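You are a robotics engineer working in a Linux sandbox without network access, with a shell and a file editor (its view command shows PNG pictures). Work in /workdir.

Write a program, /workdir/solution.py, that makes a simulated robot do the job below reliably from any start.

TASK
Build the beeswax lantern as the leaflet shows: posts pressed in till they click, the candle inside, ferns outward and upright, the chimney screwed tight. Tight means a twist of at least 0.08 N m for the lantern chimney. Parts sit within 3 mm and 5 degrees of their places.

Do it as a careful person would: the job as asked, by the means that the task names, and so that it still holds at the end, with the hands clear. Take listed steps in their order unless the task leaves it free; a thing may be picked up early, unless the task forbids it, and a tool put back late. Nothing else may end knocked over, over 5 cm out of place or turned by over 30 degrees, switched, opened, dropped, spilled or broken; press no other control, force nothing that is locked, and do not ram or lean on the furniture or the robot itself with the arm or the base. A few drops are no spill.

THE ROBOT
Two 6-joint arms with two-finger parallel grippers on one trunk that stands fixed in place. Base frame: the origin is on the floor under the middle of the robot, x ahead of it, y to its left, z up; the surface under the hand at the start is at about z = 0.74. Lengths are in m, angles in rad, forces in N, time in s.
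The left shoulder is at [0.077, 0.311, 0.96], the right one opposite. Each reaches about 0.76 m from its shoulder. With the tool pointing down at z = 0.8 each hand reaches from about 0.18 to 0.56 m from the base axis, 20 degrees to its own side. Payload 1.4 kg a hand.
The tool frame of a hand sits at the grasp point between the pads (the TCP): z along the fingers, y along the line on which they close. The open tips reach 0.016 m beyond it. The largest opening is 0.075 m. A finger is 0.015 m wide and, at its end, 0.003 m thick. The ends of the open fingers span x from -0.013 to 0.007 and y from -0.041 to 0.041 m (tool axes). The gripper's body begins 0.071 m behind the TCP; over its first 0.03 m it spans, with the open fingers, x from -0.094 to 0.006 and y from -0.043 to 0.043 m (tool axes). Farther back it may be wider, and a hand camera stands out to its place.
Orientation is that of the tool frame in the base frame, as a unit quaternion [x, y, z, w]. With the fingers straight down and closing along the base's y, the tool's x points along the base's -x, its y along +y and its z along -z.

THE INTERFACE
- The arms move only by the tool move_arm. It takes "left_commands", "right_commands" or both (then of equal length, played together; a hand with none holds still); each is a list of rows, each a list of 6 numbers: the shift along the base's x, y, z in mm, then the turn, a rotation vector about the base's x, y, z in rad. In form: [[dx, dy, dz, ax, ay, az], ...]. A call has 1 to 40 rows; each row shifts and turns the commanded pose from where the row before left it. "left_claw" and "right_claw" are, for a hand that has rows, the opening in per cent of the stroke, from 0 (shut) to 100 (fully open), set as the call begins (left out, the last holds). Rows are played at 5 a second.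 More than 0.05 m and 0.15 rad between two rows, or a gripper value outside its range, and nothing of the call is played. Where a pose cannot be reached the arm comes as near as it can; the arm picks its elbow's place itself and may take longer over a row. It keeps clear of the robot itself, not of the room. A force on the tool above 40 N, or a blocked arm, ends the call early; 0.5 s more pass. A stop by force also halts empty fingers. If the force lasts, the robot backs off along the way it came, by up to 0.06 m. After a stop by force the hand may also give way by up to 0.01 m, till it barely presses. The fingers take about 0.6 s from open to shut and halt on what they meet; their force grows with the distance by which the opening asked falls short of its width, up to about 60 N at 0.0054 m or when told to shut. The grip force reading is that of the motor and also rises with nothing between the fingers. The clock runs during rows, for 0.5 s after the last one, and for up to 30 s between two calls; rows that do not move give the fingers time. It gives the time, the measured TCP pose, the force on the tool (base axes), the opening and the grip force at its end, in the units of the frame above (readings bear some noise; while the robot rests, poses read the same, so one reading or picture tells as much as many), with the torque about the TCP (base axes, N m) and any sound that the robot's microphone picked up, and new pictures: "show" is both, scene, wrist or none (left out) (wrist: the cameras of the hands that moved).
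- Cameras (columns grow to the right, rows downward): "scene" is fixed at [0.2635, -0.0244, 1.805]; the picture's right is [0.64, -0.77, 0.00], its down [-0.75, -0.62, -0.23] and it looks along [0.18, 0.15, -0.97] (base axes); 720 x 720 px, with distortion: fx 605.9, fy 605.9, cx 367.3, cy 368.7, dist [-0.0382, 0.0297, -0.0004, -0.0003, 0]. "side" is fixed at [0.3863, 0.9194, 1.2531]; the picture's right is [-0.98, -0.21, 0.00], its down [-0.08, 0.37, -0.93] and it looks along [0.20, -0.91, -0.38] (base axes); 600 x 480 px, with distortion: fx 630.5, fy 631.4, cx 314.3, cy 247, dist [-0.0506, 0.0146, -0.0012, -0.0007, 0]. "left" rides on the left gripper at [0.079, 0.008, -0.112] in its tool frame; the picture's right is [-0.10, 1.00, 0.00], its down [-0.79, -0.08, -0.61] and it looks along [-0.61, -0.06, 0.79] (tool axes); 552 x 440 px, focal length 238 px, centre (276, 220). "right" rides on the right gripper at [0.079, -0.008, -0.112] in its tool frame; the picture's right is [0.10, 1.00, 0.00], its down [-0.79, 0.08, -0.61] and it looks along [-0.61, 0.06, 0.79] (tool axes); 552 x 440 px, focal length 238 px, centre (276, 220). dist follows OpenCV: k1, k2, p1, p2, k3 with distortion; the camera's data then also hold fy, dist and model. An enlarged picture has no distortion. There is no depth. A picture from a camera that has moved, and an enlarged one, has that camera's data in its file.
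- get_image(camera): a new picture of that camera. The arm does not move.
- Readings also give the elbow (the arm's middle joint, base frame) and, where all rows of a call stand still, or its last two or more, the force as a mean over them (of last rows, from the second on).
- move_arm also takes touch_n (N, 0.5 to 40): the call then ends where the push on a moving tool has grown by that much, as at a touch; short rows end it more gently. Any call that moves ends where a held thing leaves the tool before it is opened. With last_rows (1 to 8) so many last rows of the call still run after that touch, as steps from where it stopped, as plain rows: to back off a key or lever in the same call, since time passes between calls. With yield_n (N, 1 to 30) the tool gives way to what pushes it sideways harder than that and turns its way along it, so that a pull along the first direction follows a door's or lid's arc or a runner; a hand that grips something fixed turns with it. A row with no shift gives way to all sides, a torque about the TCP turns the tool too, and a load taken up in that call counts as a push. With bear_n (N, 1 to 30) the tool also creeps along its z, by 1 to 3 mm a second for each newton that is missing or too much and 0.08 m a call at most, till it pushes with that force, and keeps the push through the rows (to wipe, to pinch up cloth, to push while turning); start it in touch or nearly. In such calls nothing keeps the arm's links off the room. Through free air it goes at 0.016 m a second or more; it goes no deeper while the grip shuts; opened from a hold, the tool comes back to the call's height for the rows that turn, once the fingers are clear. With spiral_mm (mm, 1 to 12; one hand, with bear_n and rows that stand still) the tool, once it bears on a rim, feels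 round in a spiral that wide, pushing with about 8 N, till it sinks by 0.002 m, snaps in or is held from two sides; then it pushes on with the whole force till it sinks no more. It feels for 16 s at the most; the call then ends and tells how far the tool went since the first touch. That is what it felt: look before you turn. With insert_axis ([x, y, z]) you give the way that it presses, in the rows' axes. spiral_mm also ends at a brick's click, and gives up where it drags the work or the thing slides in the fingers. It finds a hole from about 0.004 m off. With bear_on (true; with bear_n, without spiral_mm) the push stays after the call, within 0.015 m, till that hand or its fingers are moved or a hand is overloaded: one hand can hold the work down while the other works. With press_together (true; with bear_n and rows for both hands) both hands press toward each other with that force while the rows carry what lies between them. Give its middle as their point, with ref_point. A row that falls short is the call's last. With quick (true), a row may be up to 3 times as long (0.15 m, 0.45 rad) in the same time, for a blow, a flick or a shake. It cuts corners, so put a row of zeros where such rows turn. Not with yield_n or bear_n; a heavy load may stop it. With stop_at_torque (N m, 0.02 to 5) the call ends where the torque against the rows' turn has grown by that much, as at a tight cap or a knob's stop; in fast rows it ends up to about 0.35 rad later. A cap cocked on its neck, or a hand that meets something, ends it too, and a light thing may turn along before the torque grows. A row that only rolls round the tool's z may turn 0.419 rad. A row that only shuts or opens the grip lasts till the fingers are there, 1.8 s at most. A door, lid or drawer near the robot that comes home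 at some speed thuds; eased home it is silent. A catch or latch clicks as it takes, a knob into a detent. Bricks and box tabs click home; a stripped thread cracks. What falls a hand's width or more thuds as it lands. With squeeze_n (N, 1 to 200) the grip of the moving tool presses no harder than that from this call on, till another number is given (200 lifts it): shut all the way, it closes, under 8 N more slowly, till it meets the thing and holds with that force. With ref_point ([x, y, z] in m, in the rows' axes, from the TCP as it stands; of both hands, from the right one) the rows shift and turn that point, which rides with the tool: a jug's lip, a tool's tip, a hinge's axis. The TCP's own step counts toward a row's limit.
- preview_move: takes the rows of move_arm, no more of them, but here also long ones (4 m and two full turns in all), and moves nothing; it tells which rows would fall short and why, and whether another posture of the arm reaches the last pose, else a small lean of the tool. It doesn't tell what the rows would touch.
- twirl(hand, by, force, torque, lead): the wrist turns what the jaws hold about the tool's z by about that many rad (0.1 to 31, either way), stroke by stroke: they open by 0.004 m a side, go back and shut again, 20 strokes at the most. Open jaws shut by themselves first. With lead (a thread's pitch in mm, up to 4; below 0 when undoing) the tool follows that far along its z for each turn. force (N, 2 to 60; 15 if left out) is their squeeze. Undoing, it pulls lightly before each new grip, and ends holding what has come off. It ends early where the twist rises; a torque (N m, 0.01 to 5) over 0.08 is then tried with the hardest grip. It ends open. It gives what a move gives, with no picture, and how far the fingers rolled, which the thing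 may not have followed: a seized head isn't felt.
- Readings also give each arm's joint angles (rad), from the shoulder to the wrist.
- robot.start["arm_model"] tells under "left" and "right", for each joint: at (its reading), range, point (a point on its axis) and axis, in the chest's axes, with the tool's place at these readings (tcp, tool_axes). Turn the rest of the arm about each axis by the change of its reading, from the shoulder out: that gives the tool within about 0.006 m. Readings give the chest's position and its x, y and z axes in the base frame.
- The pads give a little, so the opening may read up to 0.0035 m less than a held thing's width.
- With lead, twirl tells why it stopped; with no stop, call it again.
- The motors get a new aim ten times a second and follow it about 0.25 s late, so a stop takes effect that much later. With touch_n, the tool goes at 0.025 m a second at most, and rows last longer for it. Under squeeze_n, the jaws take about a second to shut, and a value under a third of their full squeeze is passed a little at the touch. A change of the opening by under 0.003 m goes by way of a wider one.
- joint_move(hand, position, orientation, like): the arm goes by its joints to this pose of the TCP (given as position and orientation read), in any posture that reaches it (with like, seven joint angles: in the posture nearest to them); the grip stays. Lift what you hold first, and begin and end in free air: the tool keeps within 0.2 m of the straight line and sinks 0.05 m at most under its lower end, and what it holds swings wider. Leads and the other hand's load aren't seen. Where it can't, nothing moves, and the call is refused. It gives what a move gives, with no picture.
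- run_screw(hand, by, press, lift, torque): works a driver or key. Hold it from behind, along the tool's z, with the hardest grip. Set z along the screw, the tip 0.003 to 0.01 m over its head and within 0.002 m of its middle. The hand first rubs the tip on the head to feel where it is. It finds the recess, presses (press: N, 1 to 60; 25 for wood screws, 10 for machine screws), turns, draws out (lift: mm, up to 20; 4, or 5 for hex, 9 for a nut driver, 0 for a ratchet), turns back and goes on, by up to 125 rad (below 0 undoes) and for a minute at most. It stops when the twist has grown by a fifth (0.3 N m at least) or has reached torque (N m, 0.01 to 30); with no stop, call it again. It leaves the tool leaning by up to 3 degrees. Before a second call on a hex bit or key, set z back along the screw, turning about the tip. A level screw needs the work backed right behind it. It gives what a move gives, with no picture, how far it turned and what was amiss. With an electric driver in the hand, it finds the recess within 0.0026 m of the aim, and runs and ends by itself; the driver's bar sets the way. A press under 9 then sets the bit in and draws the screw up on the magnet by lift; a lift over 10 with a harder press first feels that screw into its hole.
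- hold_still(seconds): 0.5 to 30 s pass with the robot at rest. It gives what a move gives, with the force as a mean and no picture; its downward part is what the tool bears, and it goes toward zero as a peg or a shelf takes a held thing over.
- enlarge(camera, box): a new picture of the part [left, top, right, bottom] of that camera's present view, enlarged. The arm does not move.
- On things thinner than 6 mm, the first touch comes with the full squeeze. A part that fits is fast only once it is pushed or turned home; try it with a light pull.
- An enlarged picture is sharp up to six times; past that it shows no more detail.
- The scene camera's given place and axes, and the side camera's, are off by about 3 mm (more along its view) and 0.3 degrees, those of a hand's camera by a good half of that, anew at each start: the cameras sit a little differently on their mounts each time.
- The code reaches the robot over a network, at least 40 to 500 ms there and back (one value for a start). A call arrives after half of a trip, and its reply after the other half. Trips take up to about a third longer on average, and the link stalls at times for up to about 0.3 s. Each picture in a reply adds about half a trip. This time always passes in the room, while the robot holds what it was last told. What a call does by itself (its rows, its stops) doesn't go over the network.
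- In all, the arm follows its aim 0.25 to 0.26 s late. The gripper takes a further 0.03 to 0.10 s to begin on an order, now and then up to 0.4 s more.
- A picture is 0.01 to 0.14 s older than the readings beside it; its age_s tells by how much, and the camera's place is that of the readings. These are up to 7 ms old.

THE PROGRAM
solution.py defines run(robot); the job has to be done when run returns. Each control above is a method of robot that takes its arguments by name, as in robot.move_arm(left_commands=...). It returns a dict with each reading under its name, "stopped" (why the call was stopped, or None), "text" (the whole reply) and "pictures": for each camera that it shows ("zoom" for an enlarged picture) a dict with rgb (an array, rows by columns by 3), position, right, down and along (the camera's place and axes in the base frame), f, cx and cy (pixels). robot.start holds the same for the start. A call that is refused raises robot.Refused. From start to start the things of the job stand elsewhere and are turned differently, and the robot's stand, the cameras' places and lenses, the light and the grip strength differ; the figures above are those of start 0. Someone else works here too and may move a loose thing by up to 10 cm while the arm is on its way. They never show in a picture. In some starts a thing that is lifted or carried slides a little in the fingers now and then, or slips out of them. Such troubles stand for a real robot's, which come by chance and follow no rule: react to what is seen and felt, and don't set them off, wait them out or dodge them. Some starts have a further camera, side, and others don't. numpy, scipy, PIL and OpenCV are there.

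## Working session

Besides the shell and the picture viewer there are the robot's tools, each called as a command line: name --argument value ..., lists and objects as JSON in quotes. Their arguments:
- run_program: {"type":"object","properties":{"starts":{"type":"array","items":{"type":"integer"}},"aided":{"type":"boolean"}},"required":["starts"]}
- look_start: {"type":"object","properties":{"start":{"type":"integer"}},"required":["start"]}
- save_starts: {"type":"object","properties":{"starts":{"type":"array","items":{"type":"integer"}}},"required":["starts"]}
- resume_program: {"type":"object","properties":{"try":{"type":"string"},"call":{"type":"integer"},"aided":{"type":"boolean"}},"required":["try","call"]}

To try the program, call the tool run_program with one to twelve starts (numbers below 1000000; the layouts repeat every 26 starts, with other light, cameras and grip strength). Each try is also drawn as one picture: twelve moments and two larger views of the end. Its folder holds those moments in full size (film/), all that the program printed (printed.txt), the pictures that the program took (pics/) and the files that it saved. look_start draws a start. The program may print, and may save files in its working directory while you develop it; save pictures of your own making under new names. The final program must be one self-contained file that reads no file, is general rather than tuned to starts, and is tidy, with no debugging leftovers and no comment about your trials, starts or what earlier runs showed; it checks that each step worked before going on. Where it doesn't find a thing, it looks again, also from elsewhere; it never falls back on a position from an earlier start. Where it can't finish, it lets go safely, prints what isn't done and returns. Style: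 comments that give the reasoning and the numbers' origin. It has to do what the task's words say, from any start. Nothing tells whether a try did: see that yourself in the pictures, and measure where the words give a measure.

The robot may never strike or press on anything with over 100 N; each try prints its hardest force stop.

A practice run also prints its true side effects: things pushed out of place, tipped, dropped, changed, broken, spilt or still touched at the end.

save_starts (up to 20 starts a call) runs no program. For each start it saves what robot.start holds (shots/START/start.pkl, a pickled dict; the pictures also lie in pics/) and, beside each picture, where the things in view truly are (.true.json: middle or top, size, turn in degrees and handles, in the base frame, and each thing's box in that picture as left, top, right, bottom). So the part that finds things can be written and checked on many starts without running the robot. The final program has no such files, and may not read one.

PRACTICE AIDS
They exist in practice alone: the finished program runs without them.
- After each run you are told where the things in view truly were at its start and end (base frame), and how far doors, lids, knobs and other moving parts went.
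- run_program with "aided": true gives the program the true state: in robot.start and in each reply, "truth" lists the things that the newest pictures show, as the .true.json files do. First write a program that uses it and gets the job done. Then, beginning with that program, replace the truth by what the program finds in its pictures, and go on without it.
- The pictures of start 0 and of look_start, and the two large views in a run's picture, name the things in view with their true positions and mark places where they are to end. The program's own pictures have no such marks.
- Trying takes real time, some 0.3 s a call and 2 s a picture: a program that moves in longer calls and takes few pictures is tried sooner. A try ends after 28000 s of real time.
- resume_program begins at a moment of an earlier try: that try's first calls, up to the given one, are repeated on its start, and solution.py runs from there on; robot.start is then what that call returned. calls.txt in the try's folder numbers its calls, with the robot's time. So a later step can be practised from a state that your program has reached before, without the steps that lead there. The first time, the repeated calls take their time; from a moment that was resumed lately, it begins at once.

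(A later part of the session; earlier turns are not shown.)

View /workdir/v/a.jpg

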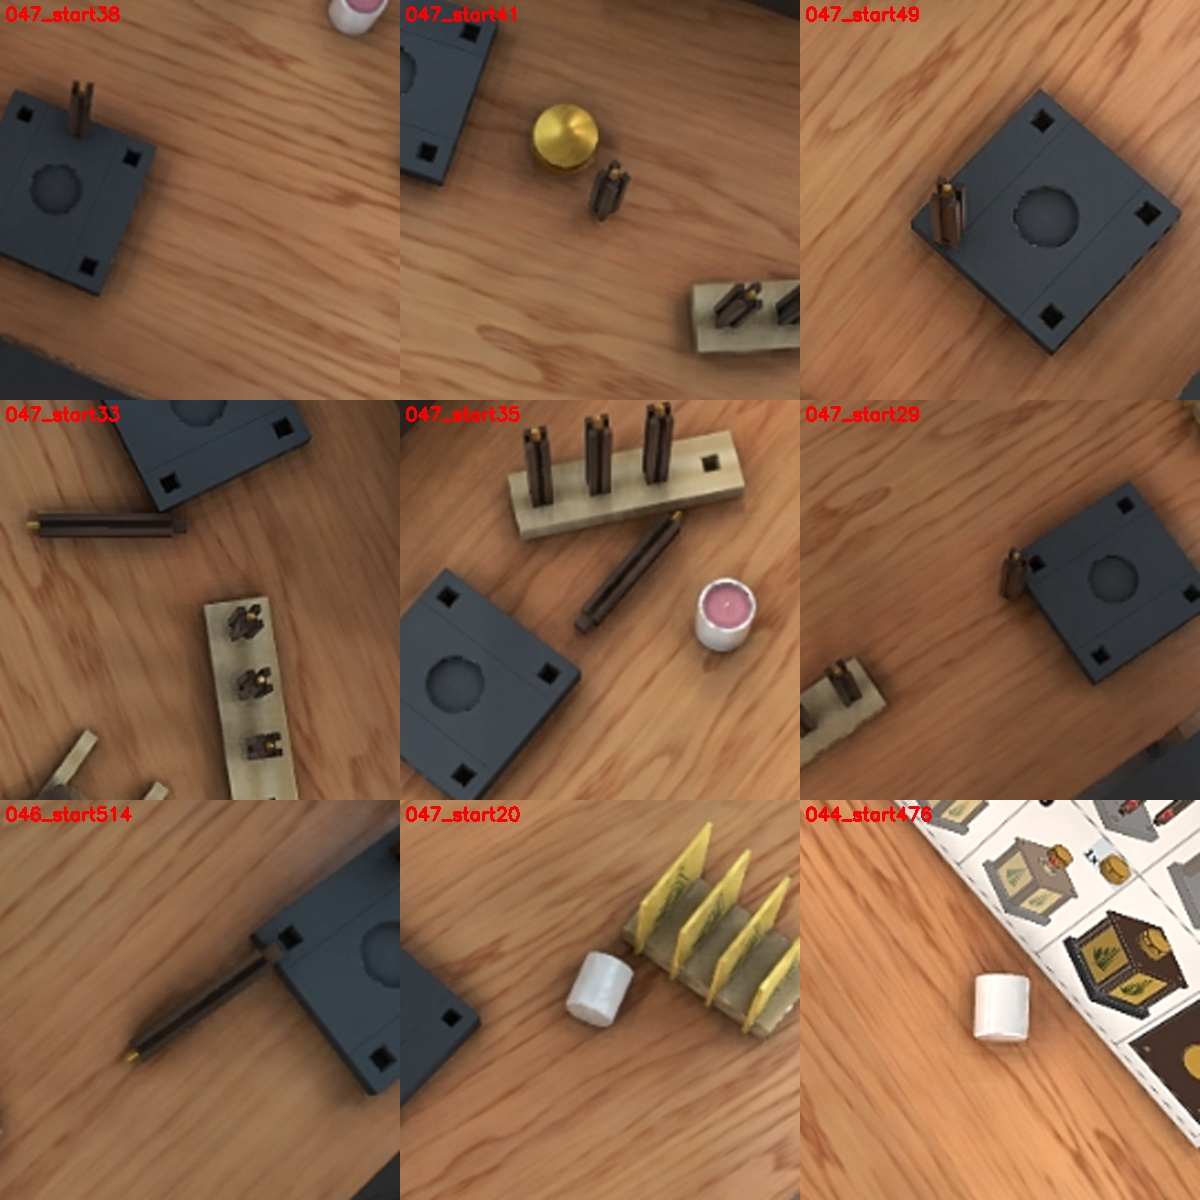

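```bash
cd /workdir; wc -l src/*.py; cat src/80_job.py
```

```text
    20 src/00_head.py
   171 src/10_geometry.py
   127 src/20_shapes.py
   194 src/25_parts.py
   328 src/30_vision.py
   161 src/35_survey.py
   285 src/40_hand.py
   122 src/50_paths.py
   626 src/70_work.py
   422 src/80_job.py
  2456 total
# ---------------------------------------------------------------------------
# The job
# ---------------------------------------------------------------------------
POSTS_TOP = BASE_HEIGHT - TENON + POST_TOP      # above the base's underside
CHIMNEY_HOME = POSTS_TOP + RING_TOP - 0.007     # its drum, 7 mm up, then lies on the roof's ring
THREAD = 0.004                                  # how much higher it stands before it is turned
SEATED = 0.0028                                 # the task allows 3 mm


def base_grips():
    """One fingertip stands on the floor of the candle's well, the other past the edge.

    Much tilt leaves only the tip's corner in the shallow well, which it works its way
    out of. The hand reaches as far by leaning, with the outer fingertip lower.
    """
    grips, opening = [], BASE_HALF - WELL_MOUTH + 0.014
    for tilt, lean, side, turn in itertools.product((10, 0, 17, 24, 36), (0, 8, 15), (-1, 1), turns(4)):
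        tip = shift(0, side * (WELL_MOUTH - 0.006), BASE_HEIGHT - WELL_DEPTH + 0.001) @ pose(rot_x(-side * lean * DEG))
        tool = turn @ tip @ tool_at(np.zeros(3), tilt, pad=(0.002, -side * opening / 2, FINGER_TIP))
        grips.append(Grip(tool, BASE_HALF - WELL_MOUTH + lean / 5000, opening, 0.016, 0, ((tilt - 5) / 14) ** 2 + lean / 60))
    return grips


def wall_grips():
    """On either end wall of the pane holder, 17 mm thick, with one fingertip in the empty slot behind it."""
    return [Grip(tool_at((0, end * 0.073, 0.022), tilt, heading, (-0.003, 0, 0.011)), 0.017, 0.023, 0.012, 0, tilt / 60)
            for end in (-1, 1) for tilt in (0, 15) for heading in (0, 180)]


def hook_grips(spots, tilts, middle):
    """The shut fingertips on a spot past a thing's axis (how far, how high); `middle` is that of their width in use.

    Rolled onto its side, the hand reaches 0.03 m farther. The first spots are the best.
    """
    return [Grip(turn @ tool_at((past, 0, height), tilt, pad=(0, 0, FINGER_TIP)) @ pose(rot_z(roll * DEG)) @ shift(x=-middle),
                 0, 0, 0.015, 0, tilt / 20 + rank)
            for rank, (past, height) in enumerate(spots) for tilt in tilts for roll in (-90, 90) for turn in turns(24)]


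def post_grips():
    # At 13 degrees of tilt the push runs through the soft wrist joints and does not bend them.
    upright = [Grip(tool_at((0, 0, POST_TOP - 0.014), tilt), 2 * POST_HALF, 0.032, 0.044, 0.028, abs(tilt - 13) / 30)
               for tilt in (13, 22, 0, 32, 42, -14)]
    # One that has fallen over is taken with the fingertips, aslant, so that the hand can stand it up.
    lying = [Grip(tool_at((0, 0, POST_TOP - 0.016), tilt, pad=(-0.003, 0, 0.012)), 2 * POST_HALF, 0.032, 0.034, 0.03, AWKWARD + tilt / 50)
             for tilt in (48, 56, 64)]
    # Where it points the wrong way for that, it is taken by its middle and turned.
    middle = [Grip(tool_at((0, 0, POST_MIDDLE), 90 + tilt) @ pose(rot_z(roll)) @ shift(0.003, 0, -0.012), 2 * POST_HALF, 0.032, 0.034, 0.03,
                   2 * AWKWARD + abs(tilt) / 50) for tilt in (0, 20, -20, 40, -40) for roll in (0, np.pi)]
    return upright + lying + middle


def candle_grips():
    near = [Grip(tool_at((0, 0, CANDLE_HEIGHT - 0.006), tilt, pad=(-0.003, 0, 0.008)), 2 * CANDLE_RADIUS, 0.058, 0.02, 0.02,
                 abs(tilt - 18) / 60) for tilt in (18, 10, 26, 34, -12, -28)]
    far = [Grip(tool_at((0, 0, 0.04), tilt, pad=(-0.003, 0, 0.004)), 2 * CANDLE_RADIUS, 0.062, 0.022, 0.012, AWKWARD + tilt / 20, 25)
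           for tilt in (42, 50)]
    return near + far


def candle_nips():
    """The fingertips end `past` mm beyond the candle's axis, or short of it, where a hard squeeze would shoot it away."""
    return [Grip(turn @ tool_at((0, 0, 0.043), tilt, pad=(-0.003, 0, FINGER_TIP - past / 1000)), 2 * CANDLE_RADIUS, 0.062, 0.018, 0,
                 tilt / 20 + (12 - past) ** 2 / 12, 7)
            for tilt, past in [(50, 12), (56, 12), (61, 12)] + [(65, past) for past in (12, 9, 6, 4, 2, -1, -4)] for turn in turns(36)]


def pane_grips():
    leans = (10, -0.006), (0, -0.012), (20, 0), (-12, -0.02), (32, 0), (-25, -0.025), (45, -0.015)
    return [Grip(tool_at((along * math.cos(heading * DEG), 0, PANE_HEIGHT - 0.016), tilt, heading), PANE_THICK, 0.02, 0.038, 0.032,
                 abs(tilt - 10) / 50 + abs(along) * 10) for tilt, along in leans for heading in (0, 180)]


def roof_grips():
    """One finger goes into the ring, the other past the edge."""
    width = ROOF_HALF - RING_INNER
    grips = []
    for tilt, side in itertools.product((15, 5, 25, 35, 45, 51, -15), (-1, 1)):
        height = 0.002 + 0.006 * (math.cos(tilt * DEG) + abs(math.sin(tilt * DEG)))
        tool = tool_at((0, side * (RING_INNER + width / 2), height), tilt, pad=(-0.003, 0, 0.01))
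        grips.append(Grip(tool, width + 0.001, width + 0.014, 0.018, 0.025, abs(tilt - 15) / 60 + (tilt > 45) / 2))
    return grips


def chimney_grips():
    near = [Grip(tool_at((0, 0, 0.017), tilt, pad=(-0.003, 0, 0.01)), 2 * CHIMNEY_RADIUS, 0.066, 0.038, 0.02, abs(tilt - 10) / 60)
            for tilt in (0, 10, 20, 30, 40, -15, -28)]
    far = [Grip(tool_at((0, 0, 0.018), tilt, pad=(-0.003, 0, 0.01)), 2 * CHIMNEY_RADIUS, 0.068, 0.024, 0.012, AWKWARD + tilt / 20)
           for tilt in (47, 53)]
    return near + far


GRIPS = {"base": base_grips(), "post": post_grips(), "candle": candle_grips(), "pane": pane_grips(),
         "roof": roof_grips(), "chimney": chimney_grips()}
# Too far for a grip, the roof is drawn by its ring, and the chimney by the far slope of its cap,
# where the pull does not tip it. With each go the pull and the push down, in N. The candle
# would tip if it rubbed on the table, so the hand bears its weight.
HOOKS = {"roof": (hook_grips([(0.006, 0.004)], (35, 42, 48, 54), -0.007), 2.5, 1.5),
         "chimney": (hook_grips([(0.019, 0.042), (0.014, 0.043), (0.009, 0.045)], (50, 57, 63), -0.003), 1.0, 3.0),
         "candle": (candle_nips(), 0.5, -1.5)}


class Job(Handling):
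    def __init__(self, robot):
        super().__init__(robot)
        # Till they are found, the things are thought of as standing under the robot, facing it.
        for kind in CUES:
            thing = Body(kind, standing(0, 0, -90 * DEG))
            thing.T, thing.doubt = settled(thing), surveyed(thing)
            self.things.append(thing)
        for kind, floor in (("post", 0.008), ("pane", 0.006)):
            holder, = self.all(kind + " holder")
            self.things += [Body(kind, shift(*np.multiply(PITCH[holder.kind], k)) @ shift(z=floor), holder) for k in (-1.5, -0.5, 0.5, 1.5)]
        self.base, = self.all("base")
        self.mounted = []
        self.homes = {}     # where things stood before they were drawn nearer

    def look_round(self):
        for hand in self.hands:
            hand.find_camera()
        self.survey()
        for hand in self.hands:
            self.inspect(hand, self.base)
            self.park(hand)

    def find_ferns(self):
        """Turns each pane's axes so that its -y points out of the fern's face; the other face is plain."""
        panes = self.all("pane")
        hand = self.nearest_hand(panes[0])
        self.inspect(hand, panes[0], facing=0.6)
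        for pane in panes:
            view, T = hand.view(corners_of(pane)), pane.world()
            lens = hand.camera.world()[:3, 3]
            slant = unit(lens - T[:3, 3]) @ T[:3, 1]
            face = apply(T, list(itertools.product(np.linspace(-0.025, 0.025, 25), [np.sign(slant) * PANE_THICK / 2],
                                                   np.linspace(0.02, 0.095, 30))))
            pixels = view.project(face)[0]
            seen = view.inside(pixels) & unhidden(lens, face, self.screens(), pane)
            if seen.mean() > 0.3 and abs(slant) > 0.3:
                # The green leaves cover 4 per cent or more of such a patch.
                red = tints(view.colours(pixels[None]))[0, seen, 0]
                green = (red < np.percentile(red, 80) - 0.15).mean()
                if green > 0.04 if slant > 0 else green < 0.004:
                    pane.T = pane.T @ pose(rot_z(np.pi))

    def unmounted(self, kind):
        """The parts of a kind that are still to be mounted; one that has left its holder comes alone."""
        parts = [part for part in self.all(kind) if part not in self.mounted]
        return [part for part in parts if part.parent not in self.all(kind + " holder")] or parts

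    def find_stray(self, kind):
        """Seeks a post or pane that has left the fingers: back in its slot, in its seat, or fallen over."""
        part = self.unmounted(kind)[0]
        if part.parent:
            return
        for seat in filter(None, (part.slot, part.seat)):
            part.T, part.parent = seat.T, seat.parent
            hand = self.nearest_hand(part)
            self.park(self.other(hand))
            if self.face(hand, part, facing=0.6) and self.gauge([hand], part, seat) < 0.006:
                return
        part.attach(None)
        for view in self.overviews() if kind == "post" else ():
            if Chart(view).find_fallen(part, self.apart_from(part) + self.limbs(), self.front_edge) > FOUND + 0.1:
                with contextlib.suppress(Trouble):
                    return self.tell_ends(part)
        raise Trouble("a %s has fallen where the hands can't take it up" % kind)

    def tell_ends(self, post):
        """Looks at a lying post from close by, and puts its pin at the end where the edges match better."""
        hand, post.doubt = self.nearest_hand(post), FALLEN
        self.inspect(hand, post, facing=0.6)
        views, options = [hand.view(), hand.view(corners_of(post))], []
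        for post.T in (post.T, post.T @ pose(rot_x(np.pi), (0, 0, 2 * POST_MIDDLE))):
            options.append((-Fit(views, [post], self.screens(), {post: FALLEN}).refine().support()[0], post.T))
        # Its long edges alone make a fair match even far along its length.
        if -cheapest(options)[0] < 0.66:
            raise Trouble("the ends of the post are not clear")
        post.T, post.doubt, post.slot, post.seat = cheapest(options)[1], FALLEN, None, None

    def vacant(self, kind, T):
        """The places that quarter turns of the base bring T to, as far as no part has taken them."""
        taken = [part.T[:2, 3] for part in self.mounted if part.kind == kind]
        return [turn @ T for turn in turns(4) if all(norm((turn @ T)[:2, 3] - p) > 0.01 for p in taken)]

    def site(self):
        """The best pose for the base, its outlines on the way there, and the small things that stand in them.

        Screwing needs the fingers straight down, which they are only within about 0.43 m
        of a shoulder. With a corner toward the hand that sets the panes, that hand turns
        by 45 degrees for each of them.
        """
        setter, poster = (self.nearest_hand(self.all(kind)[0]).name for kind in ("pane holder", "post holder"))
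        small = [thing for thing in self.things if thing.kind in ("candle", "chimney", "roof")]
        fixed = Obstacles(self.apart_from(self.base, *small), table=False)
        each = [Obstacles([thing], table=False) for thing in small]
        skin, options = self.base.shape.skin(0.02), []
        xs = np.arange(max(0.29, self.front_edge + 0.09), 0.45, 0.015)
        for x, y, skew in itertools.product(xs, np.arange(-0.21, 0.22, 0.015), (-12, 0, 12)):
            turn = wrap(bearing(setter, (x, y)) + (45 + skew) * DEG - yaw_of(self.base.T), np.pi / 2)
            cost = (((norm(shoulder(setter)[:2] - (x, y)) - 0.35) / 0.04) ** 2 + (skew / 20) ** 2
                    + max(0, (norm(shoulder(poster)[:2] - (x, y)) - 0.42) / 0.08) ** 2)
            options.append((cost, standing(x, y, yaw_of(self.base.T) + turn)))
        best = (np.inf,)
        for cost, T in sorted(options, key=lambda option: option[0]):
            if cost > best[0]:
                break
            way = [between(self.base.T, T, part) for part in np.linspace(0.2, 1, 9)]
            swept = np.vstack([apply(P, skin) for P in way])
            # The drag strays by up to 0.015 m; round the site the fingers need 0.03 m.
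            room = [min(o.distances(swept).min() - 0.015, o.clearance(T, skin) - 0.03) for o in [fixed] + each]
            in_way = [thing for thing, spare in zip(small, room[1:]) if spare < 0]
            best = cheapest([best, (cost + (min(room[0], 0) / 0.004) ** 2 + 2 * len(in_way), T, way, in_way)])
        return best[1:]

    def bring_base(self):
        """Draws the base to where both hands can work on it; it is too heavy to lift."""
        for _ in range(8):
            goal, way, in_way = self.site()
            distance, angle = gap(self.base.T, goal)
            if distance < 0.025 and angle < 10 * DEG and not in_way:
                return
            if in_way:
                self.set_aside(in_way[0], GRIPS[in_way[0].kind], [Body("base", T) for T in way])
            else:
                self.drag(self.base, GRIPS["base"], goal, force=9.0, down=2.0)
        raise Trouble("the base does not come to its site")

    def mount(self, part, seats, mouth, tolerance, forces, clear=0.028):
        """Carries a part to a seat and presses it home with growing force; a post has to click."""
        hand, seat = self.fetch(part, GRIPS[part.kind], seats, mouth + clear)
        part.seat = seat
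        self.insert(hand, seat, mouth, tolerance, clear)
        for newtons in forces:
            if not hand.clicked:
                self.press(hand, seat, newtons)
        if part.kind == "post" and not hand.clicked:
            # The click may have gone unheard; a post that has not taken comes out at this pull.
            self.press(hand, seat, -5)
        # A pane that is nearly down its long grooves slides the rest of the way by itself.
        if not hand.clicked and self.above(hand, seat) > max(0.003, mouth / 15):
            raise Trouble("the %s does not go home" % part.kind)
        self.let_go(hand, hand.grip)
        if not self.is_home(hand, part, seat):
            part.attach(None)
            part.doubt = NUDGED
            raise Trouble("the %s is not in its place" % part.kind)
        self.mounted.append(part)

    def is_home(self, hand, part, seat):
        """Whether a part just let go is in its seat; where the nearest views leave doubt, the other hand has a look."""
        part.T, part.parent = seat.T, seat.parent
        if self.gauge([eye for eye in (self.lookout, hand) if eye], part, seat) < SEATED or hand.clicked:
            return True
        self.park(hand)
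        self.inspect(self.other(hand), self.base)
        return self.gauge([self.other(hand)], part, seat) < SEATED

    def mount_post(self):
        self.find_stray("post")
        if not self.mounted:
            self.bring_base()       # someone may have moved it since
        post = self.unmounted("post")[0]
        near = shoulder(self.nearest_hand(post).name)
        # The farthest socket comes first, so that no post stands between the hand and its work.
        socket = max(self.vacant("post", shift(SOCKET_AT, SOCKET_AT, BASE_HEIGHT - TENON)),
                     key=lambda T: norm((self.base.T @ T)[:3, 3] - near))
        seats = [Seat(socket @ turn, self.base) for turn in turns(4)]
        self.mount(post, seats, TENON, (0.0006, 0.0006, 0.0015, 0.012, 0.012, 0.02), (4, 7, 10, 14, 18))

    def mount_candle(self):
        seats = [Seat(turn @ shift(z=BASE_HEIGHT - WELL_DEPTH), self.base) for turn in turns(8)]
        self.mount(self.all("candle")[0], seats, WELL_DEPTH, (0.0006, 0.0006, 0.0015, 0.015, 0.015, 0.05), (3,), clear=0.08)

    def pairing(self):
        """The best pairing of panes and sides, the nearest pane first, each with the cost of its way."""
        panes, sides = self.unmounted("pane"), [Seat(T, self.base) for T in self.vacant("pane", shift(0, -SOCKET_AT, BASE_HEIGHT))]
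        costs = np.array([[self.choose(pane, GRIPS["pane"], [side], PANE_HEIGHT + 0.03)[0] for side in sides] for pane in panes])
        order = min(itertools.permutations(range(len(sides)), len(panes)),
                    key=lambda order: np.square(np.minimum(costs[range(len(panes)), order], 99)).sum())
        return [(row[k], pane, sides[k]) for row, pane, k in zip(costs, panes, order)]

    def slide_rack(self, goal):
        rack, = self.all("pane holder")
        self.drag(rack, wall_grips(), goal, force=1.5, down=0.5)

    def bring_rack(self):
        """Draws the pane holder nearer and turns its end to the hand, as little as brings all panes within reach."""
        rack, = self.all("pane holder")
        start, name, options = rack.T, self.nearest_hand(rack).name, []
        for x, y, share in itertools.product(np.arange(0, -0.17, -0.02), np.arange(-0.16, 0.17, 0.04), (0, 0.5, 1)):
            place = start[:2, 3] + (x, y)
            turn = share * wrap(bearing(name, place) - yaw_of(start) - np.pi / 2, np.pi)
            # The hand takes a pane with its wrist in the pane's plane; that is easy only up to here.
            if norm(place - shoulder(name)[:2]) < 0.47 and place[0] > self.front_edge + 0.11:
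                options.append((10 * math.hypot(x, y) + abs(turn), standing(*place, yaw_of(start) + turn)))
        goal = self.best_goal(rack, wall_grips(), options, lambda: max(pair[0] for pair in self.pairing()))
        self.homes.setdefault(rack, start)
        self.slide_rack(goal)

    def return_rack(self):
        rack, = self.all("pane holder")
        home = self.homes.get(rack, rack.T)
        for _ in range(4):
            if max(np.divide(gap(rack.T, home), (0.025, 15 * DEG))) < 1:
                return
            self.slide_rack(home)
        raise Trouble("the pane holder does not go back to its place")

    def mount_pane(self):
        self.find_stray("pane")
        cost, pane, side = self.pairing()[0]
        if cost > AWKWARD:
            self.bring_rack()
            cost, pane, side = self.pairing()[0]
        self.mount(pane, [side], POSTS_TOP - BASE_HEIGHT, (0.0006, 0.0004, 0.0012, 0.025, 0.014, 0.006), (3,))

    def bring_roof(self, roof, effort):
        """Draws the roof nearer. If it lies on its rest, that comes along, and must end within 0.05 m of its place."""
        drawn = gap(self.homes.setdefault(roof, roof.T), roof.T)[0]
        if corners_of(roof)[:, 2].max() < TABLE + RING_TOP + 0.008:
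            self.draw_nearer(roof, (0.035, 0.05, 0.07, 0.1, 0.13), effort)
        elif drawn < 0.018:
            self.draw_nearer(roof, (0.03 - drawn,), towed=self.all("roof rest"))
            self.survey()

    def mount_roof(self):
        seats = [Seat(turn @ shift(z=POSTS_TOP), self.base) for turn in turns(4)]
        roof, = self.all("roof")

        def effort():
            """A place that is still out of reach is no worse than another draw."""
            return min(self.choose(roof, GRIPS["roof"], seats, 0.04)[0], 5 * AWKWARD)

        if roof.parent is None:
            hand = self.nearest_hand(roof)
            self.park(self.other(hand))
            self.inspect(hand, roof)        # how it leans on its rest shows only from close by
            for _ in range(3):
                if effort() > AWKWARD:
                    self.bring_roof(roof, effort)
        self.mount(roof, seats, PIN_TOP - POST_TOP, (0.0008, 0.0008, 0.0012, 0.015, 0.015, 0.01), (3, 6))

    def mount_chimney(self):
        seats = [Seat(turn @ shift(z=CHIMNEY_HOME + THREAD), self.base) for turn in turns(12)]
        self.mount(self.all("chimney")[0], seats, 0.003, (0.0006, 0.0006, 0.0012, 0.012, 0.012, 0.05), (2,))

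    def screw(self):
        """Turns the chimney clockwise, stroke by stroke, till it is tight."""
        chimney, = self.all("chimney")
        hand, grip = self.nearest_hand(self.base), GRIPS["chimney"][0]
        ahead = bearing(hand.name, self.base.T[:3, 3])

        def grasp(angle):
            return standing(*self.base.T[:2, 3], ahead + angle, chimney.world()[2, 3]) @ grip.tool

        chimney.T = inverse(self.base.T) @ grasp(0) @ inverse(grip.tool)
        self.reach_for(hand, chimney, grip)
        angle, tight = 0.0, False
        for _ in range(12):
            hand.follow([hand.joints_for(grasp(a))[0] for a in np.linspace(angle, 0.9, 14)])
            hand.steer(hand, grasp(0.9), (0.0007, 0.0007, 0.001, 0.01, 0.01, 0.05))
            # With this squeeze the pads slip at about 0.4 N m, before the lantern turns on the table.
            self.pinch(hand, chimney, grip, squeeze=10)
            angle, twist = 0.9, 0.0
            while angle > -0.9 and not tight:
                step = 0.2 if twist < 0.11 else 0.03
                hand.follow([hand.yielding(hand.joints_for(grasp(a))[0], DOWN * 1.5, hand.T[:3, 3])
                             for a in np.linspace(angle, angle - step, 4)[1:]])
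                angle, twist = angle - step, hand.reply[hand.name + "_torque"][2]
                # The joints' friction adds up to 0.1 N m to the reading.
                tight = twist > 0.27
            self.let_go(hand, grip, rise=tight)
            if tight:
                break
        if not (tight and self.is_home(hand, chimney, Seat(shift(z=CHIMNEY_HOME), self.base))):
            raise Trouble("the chimney is not tight")

    def attempt(self, step):
        """Does a step; after any trouble it draws back, looks at the whole table and tries anew."""
        for failures in range(6):
            self.berth = BERTH + 0.01 * failures
            try:
                if failures:
                    for hand in self.hands:
                        self.withdraw(hand)
                    self.survey()
                for hand in self.hands:
                    if hand.held and failures == 2:
                        self.put_down(hand)     # a new grip may do better
                return step()
            except Trouble as trouble:
                last = trouble
        raise last

    def steps(self):
        return ([self.look_round, self.find_ferns, self.bring_base] + [self.mount_post] * 4 + [self.mount_candle] + [self.mount_pane] * 4
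                + [self.return_rack, self.mount_roof, self.mount_chimney, self.screw])

    def clear_hands(self):
        """Sets down what a hand still holds and takes both hands away."""
        for hand, way in itertools.product(self.hands, (self.put_down, self.abandon)):
            with contextlib.suppress(Trouble):
                self.withdraw(hand)
                if hand.held:
                    way(hand)
        for hand in self.hands:
            with contextlib.suppress(Trouble):
                self.park(hand)


def run(robot):
    job = Job(robot)
    steps = job.steps()
    try:
        while steps:
            job.attempt(steps[0])
            steps.pop(0)
        print("The lantern is built.")
    except Trouble as trouble:
        print("Not done:", ", ".join(step.__name__.replace("_", " ") for step in steps), "-", trouble)
    job.clear_hands()
```

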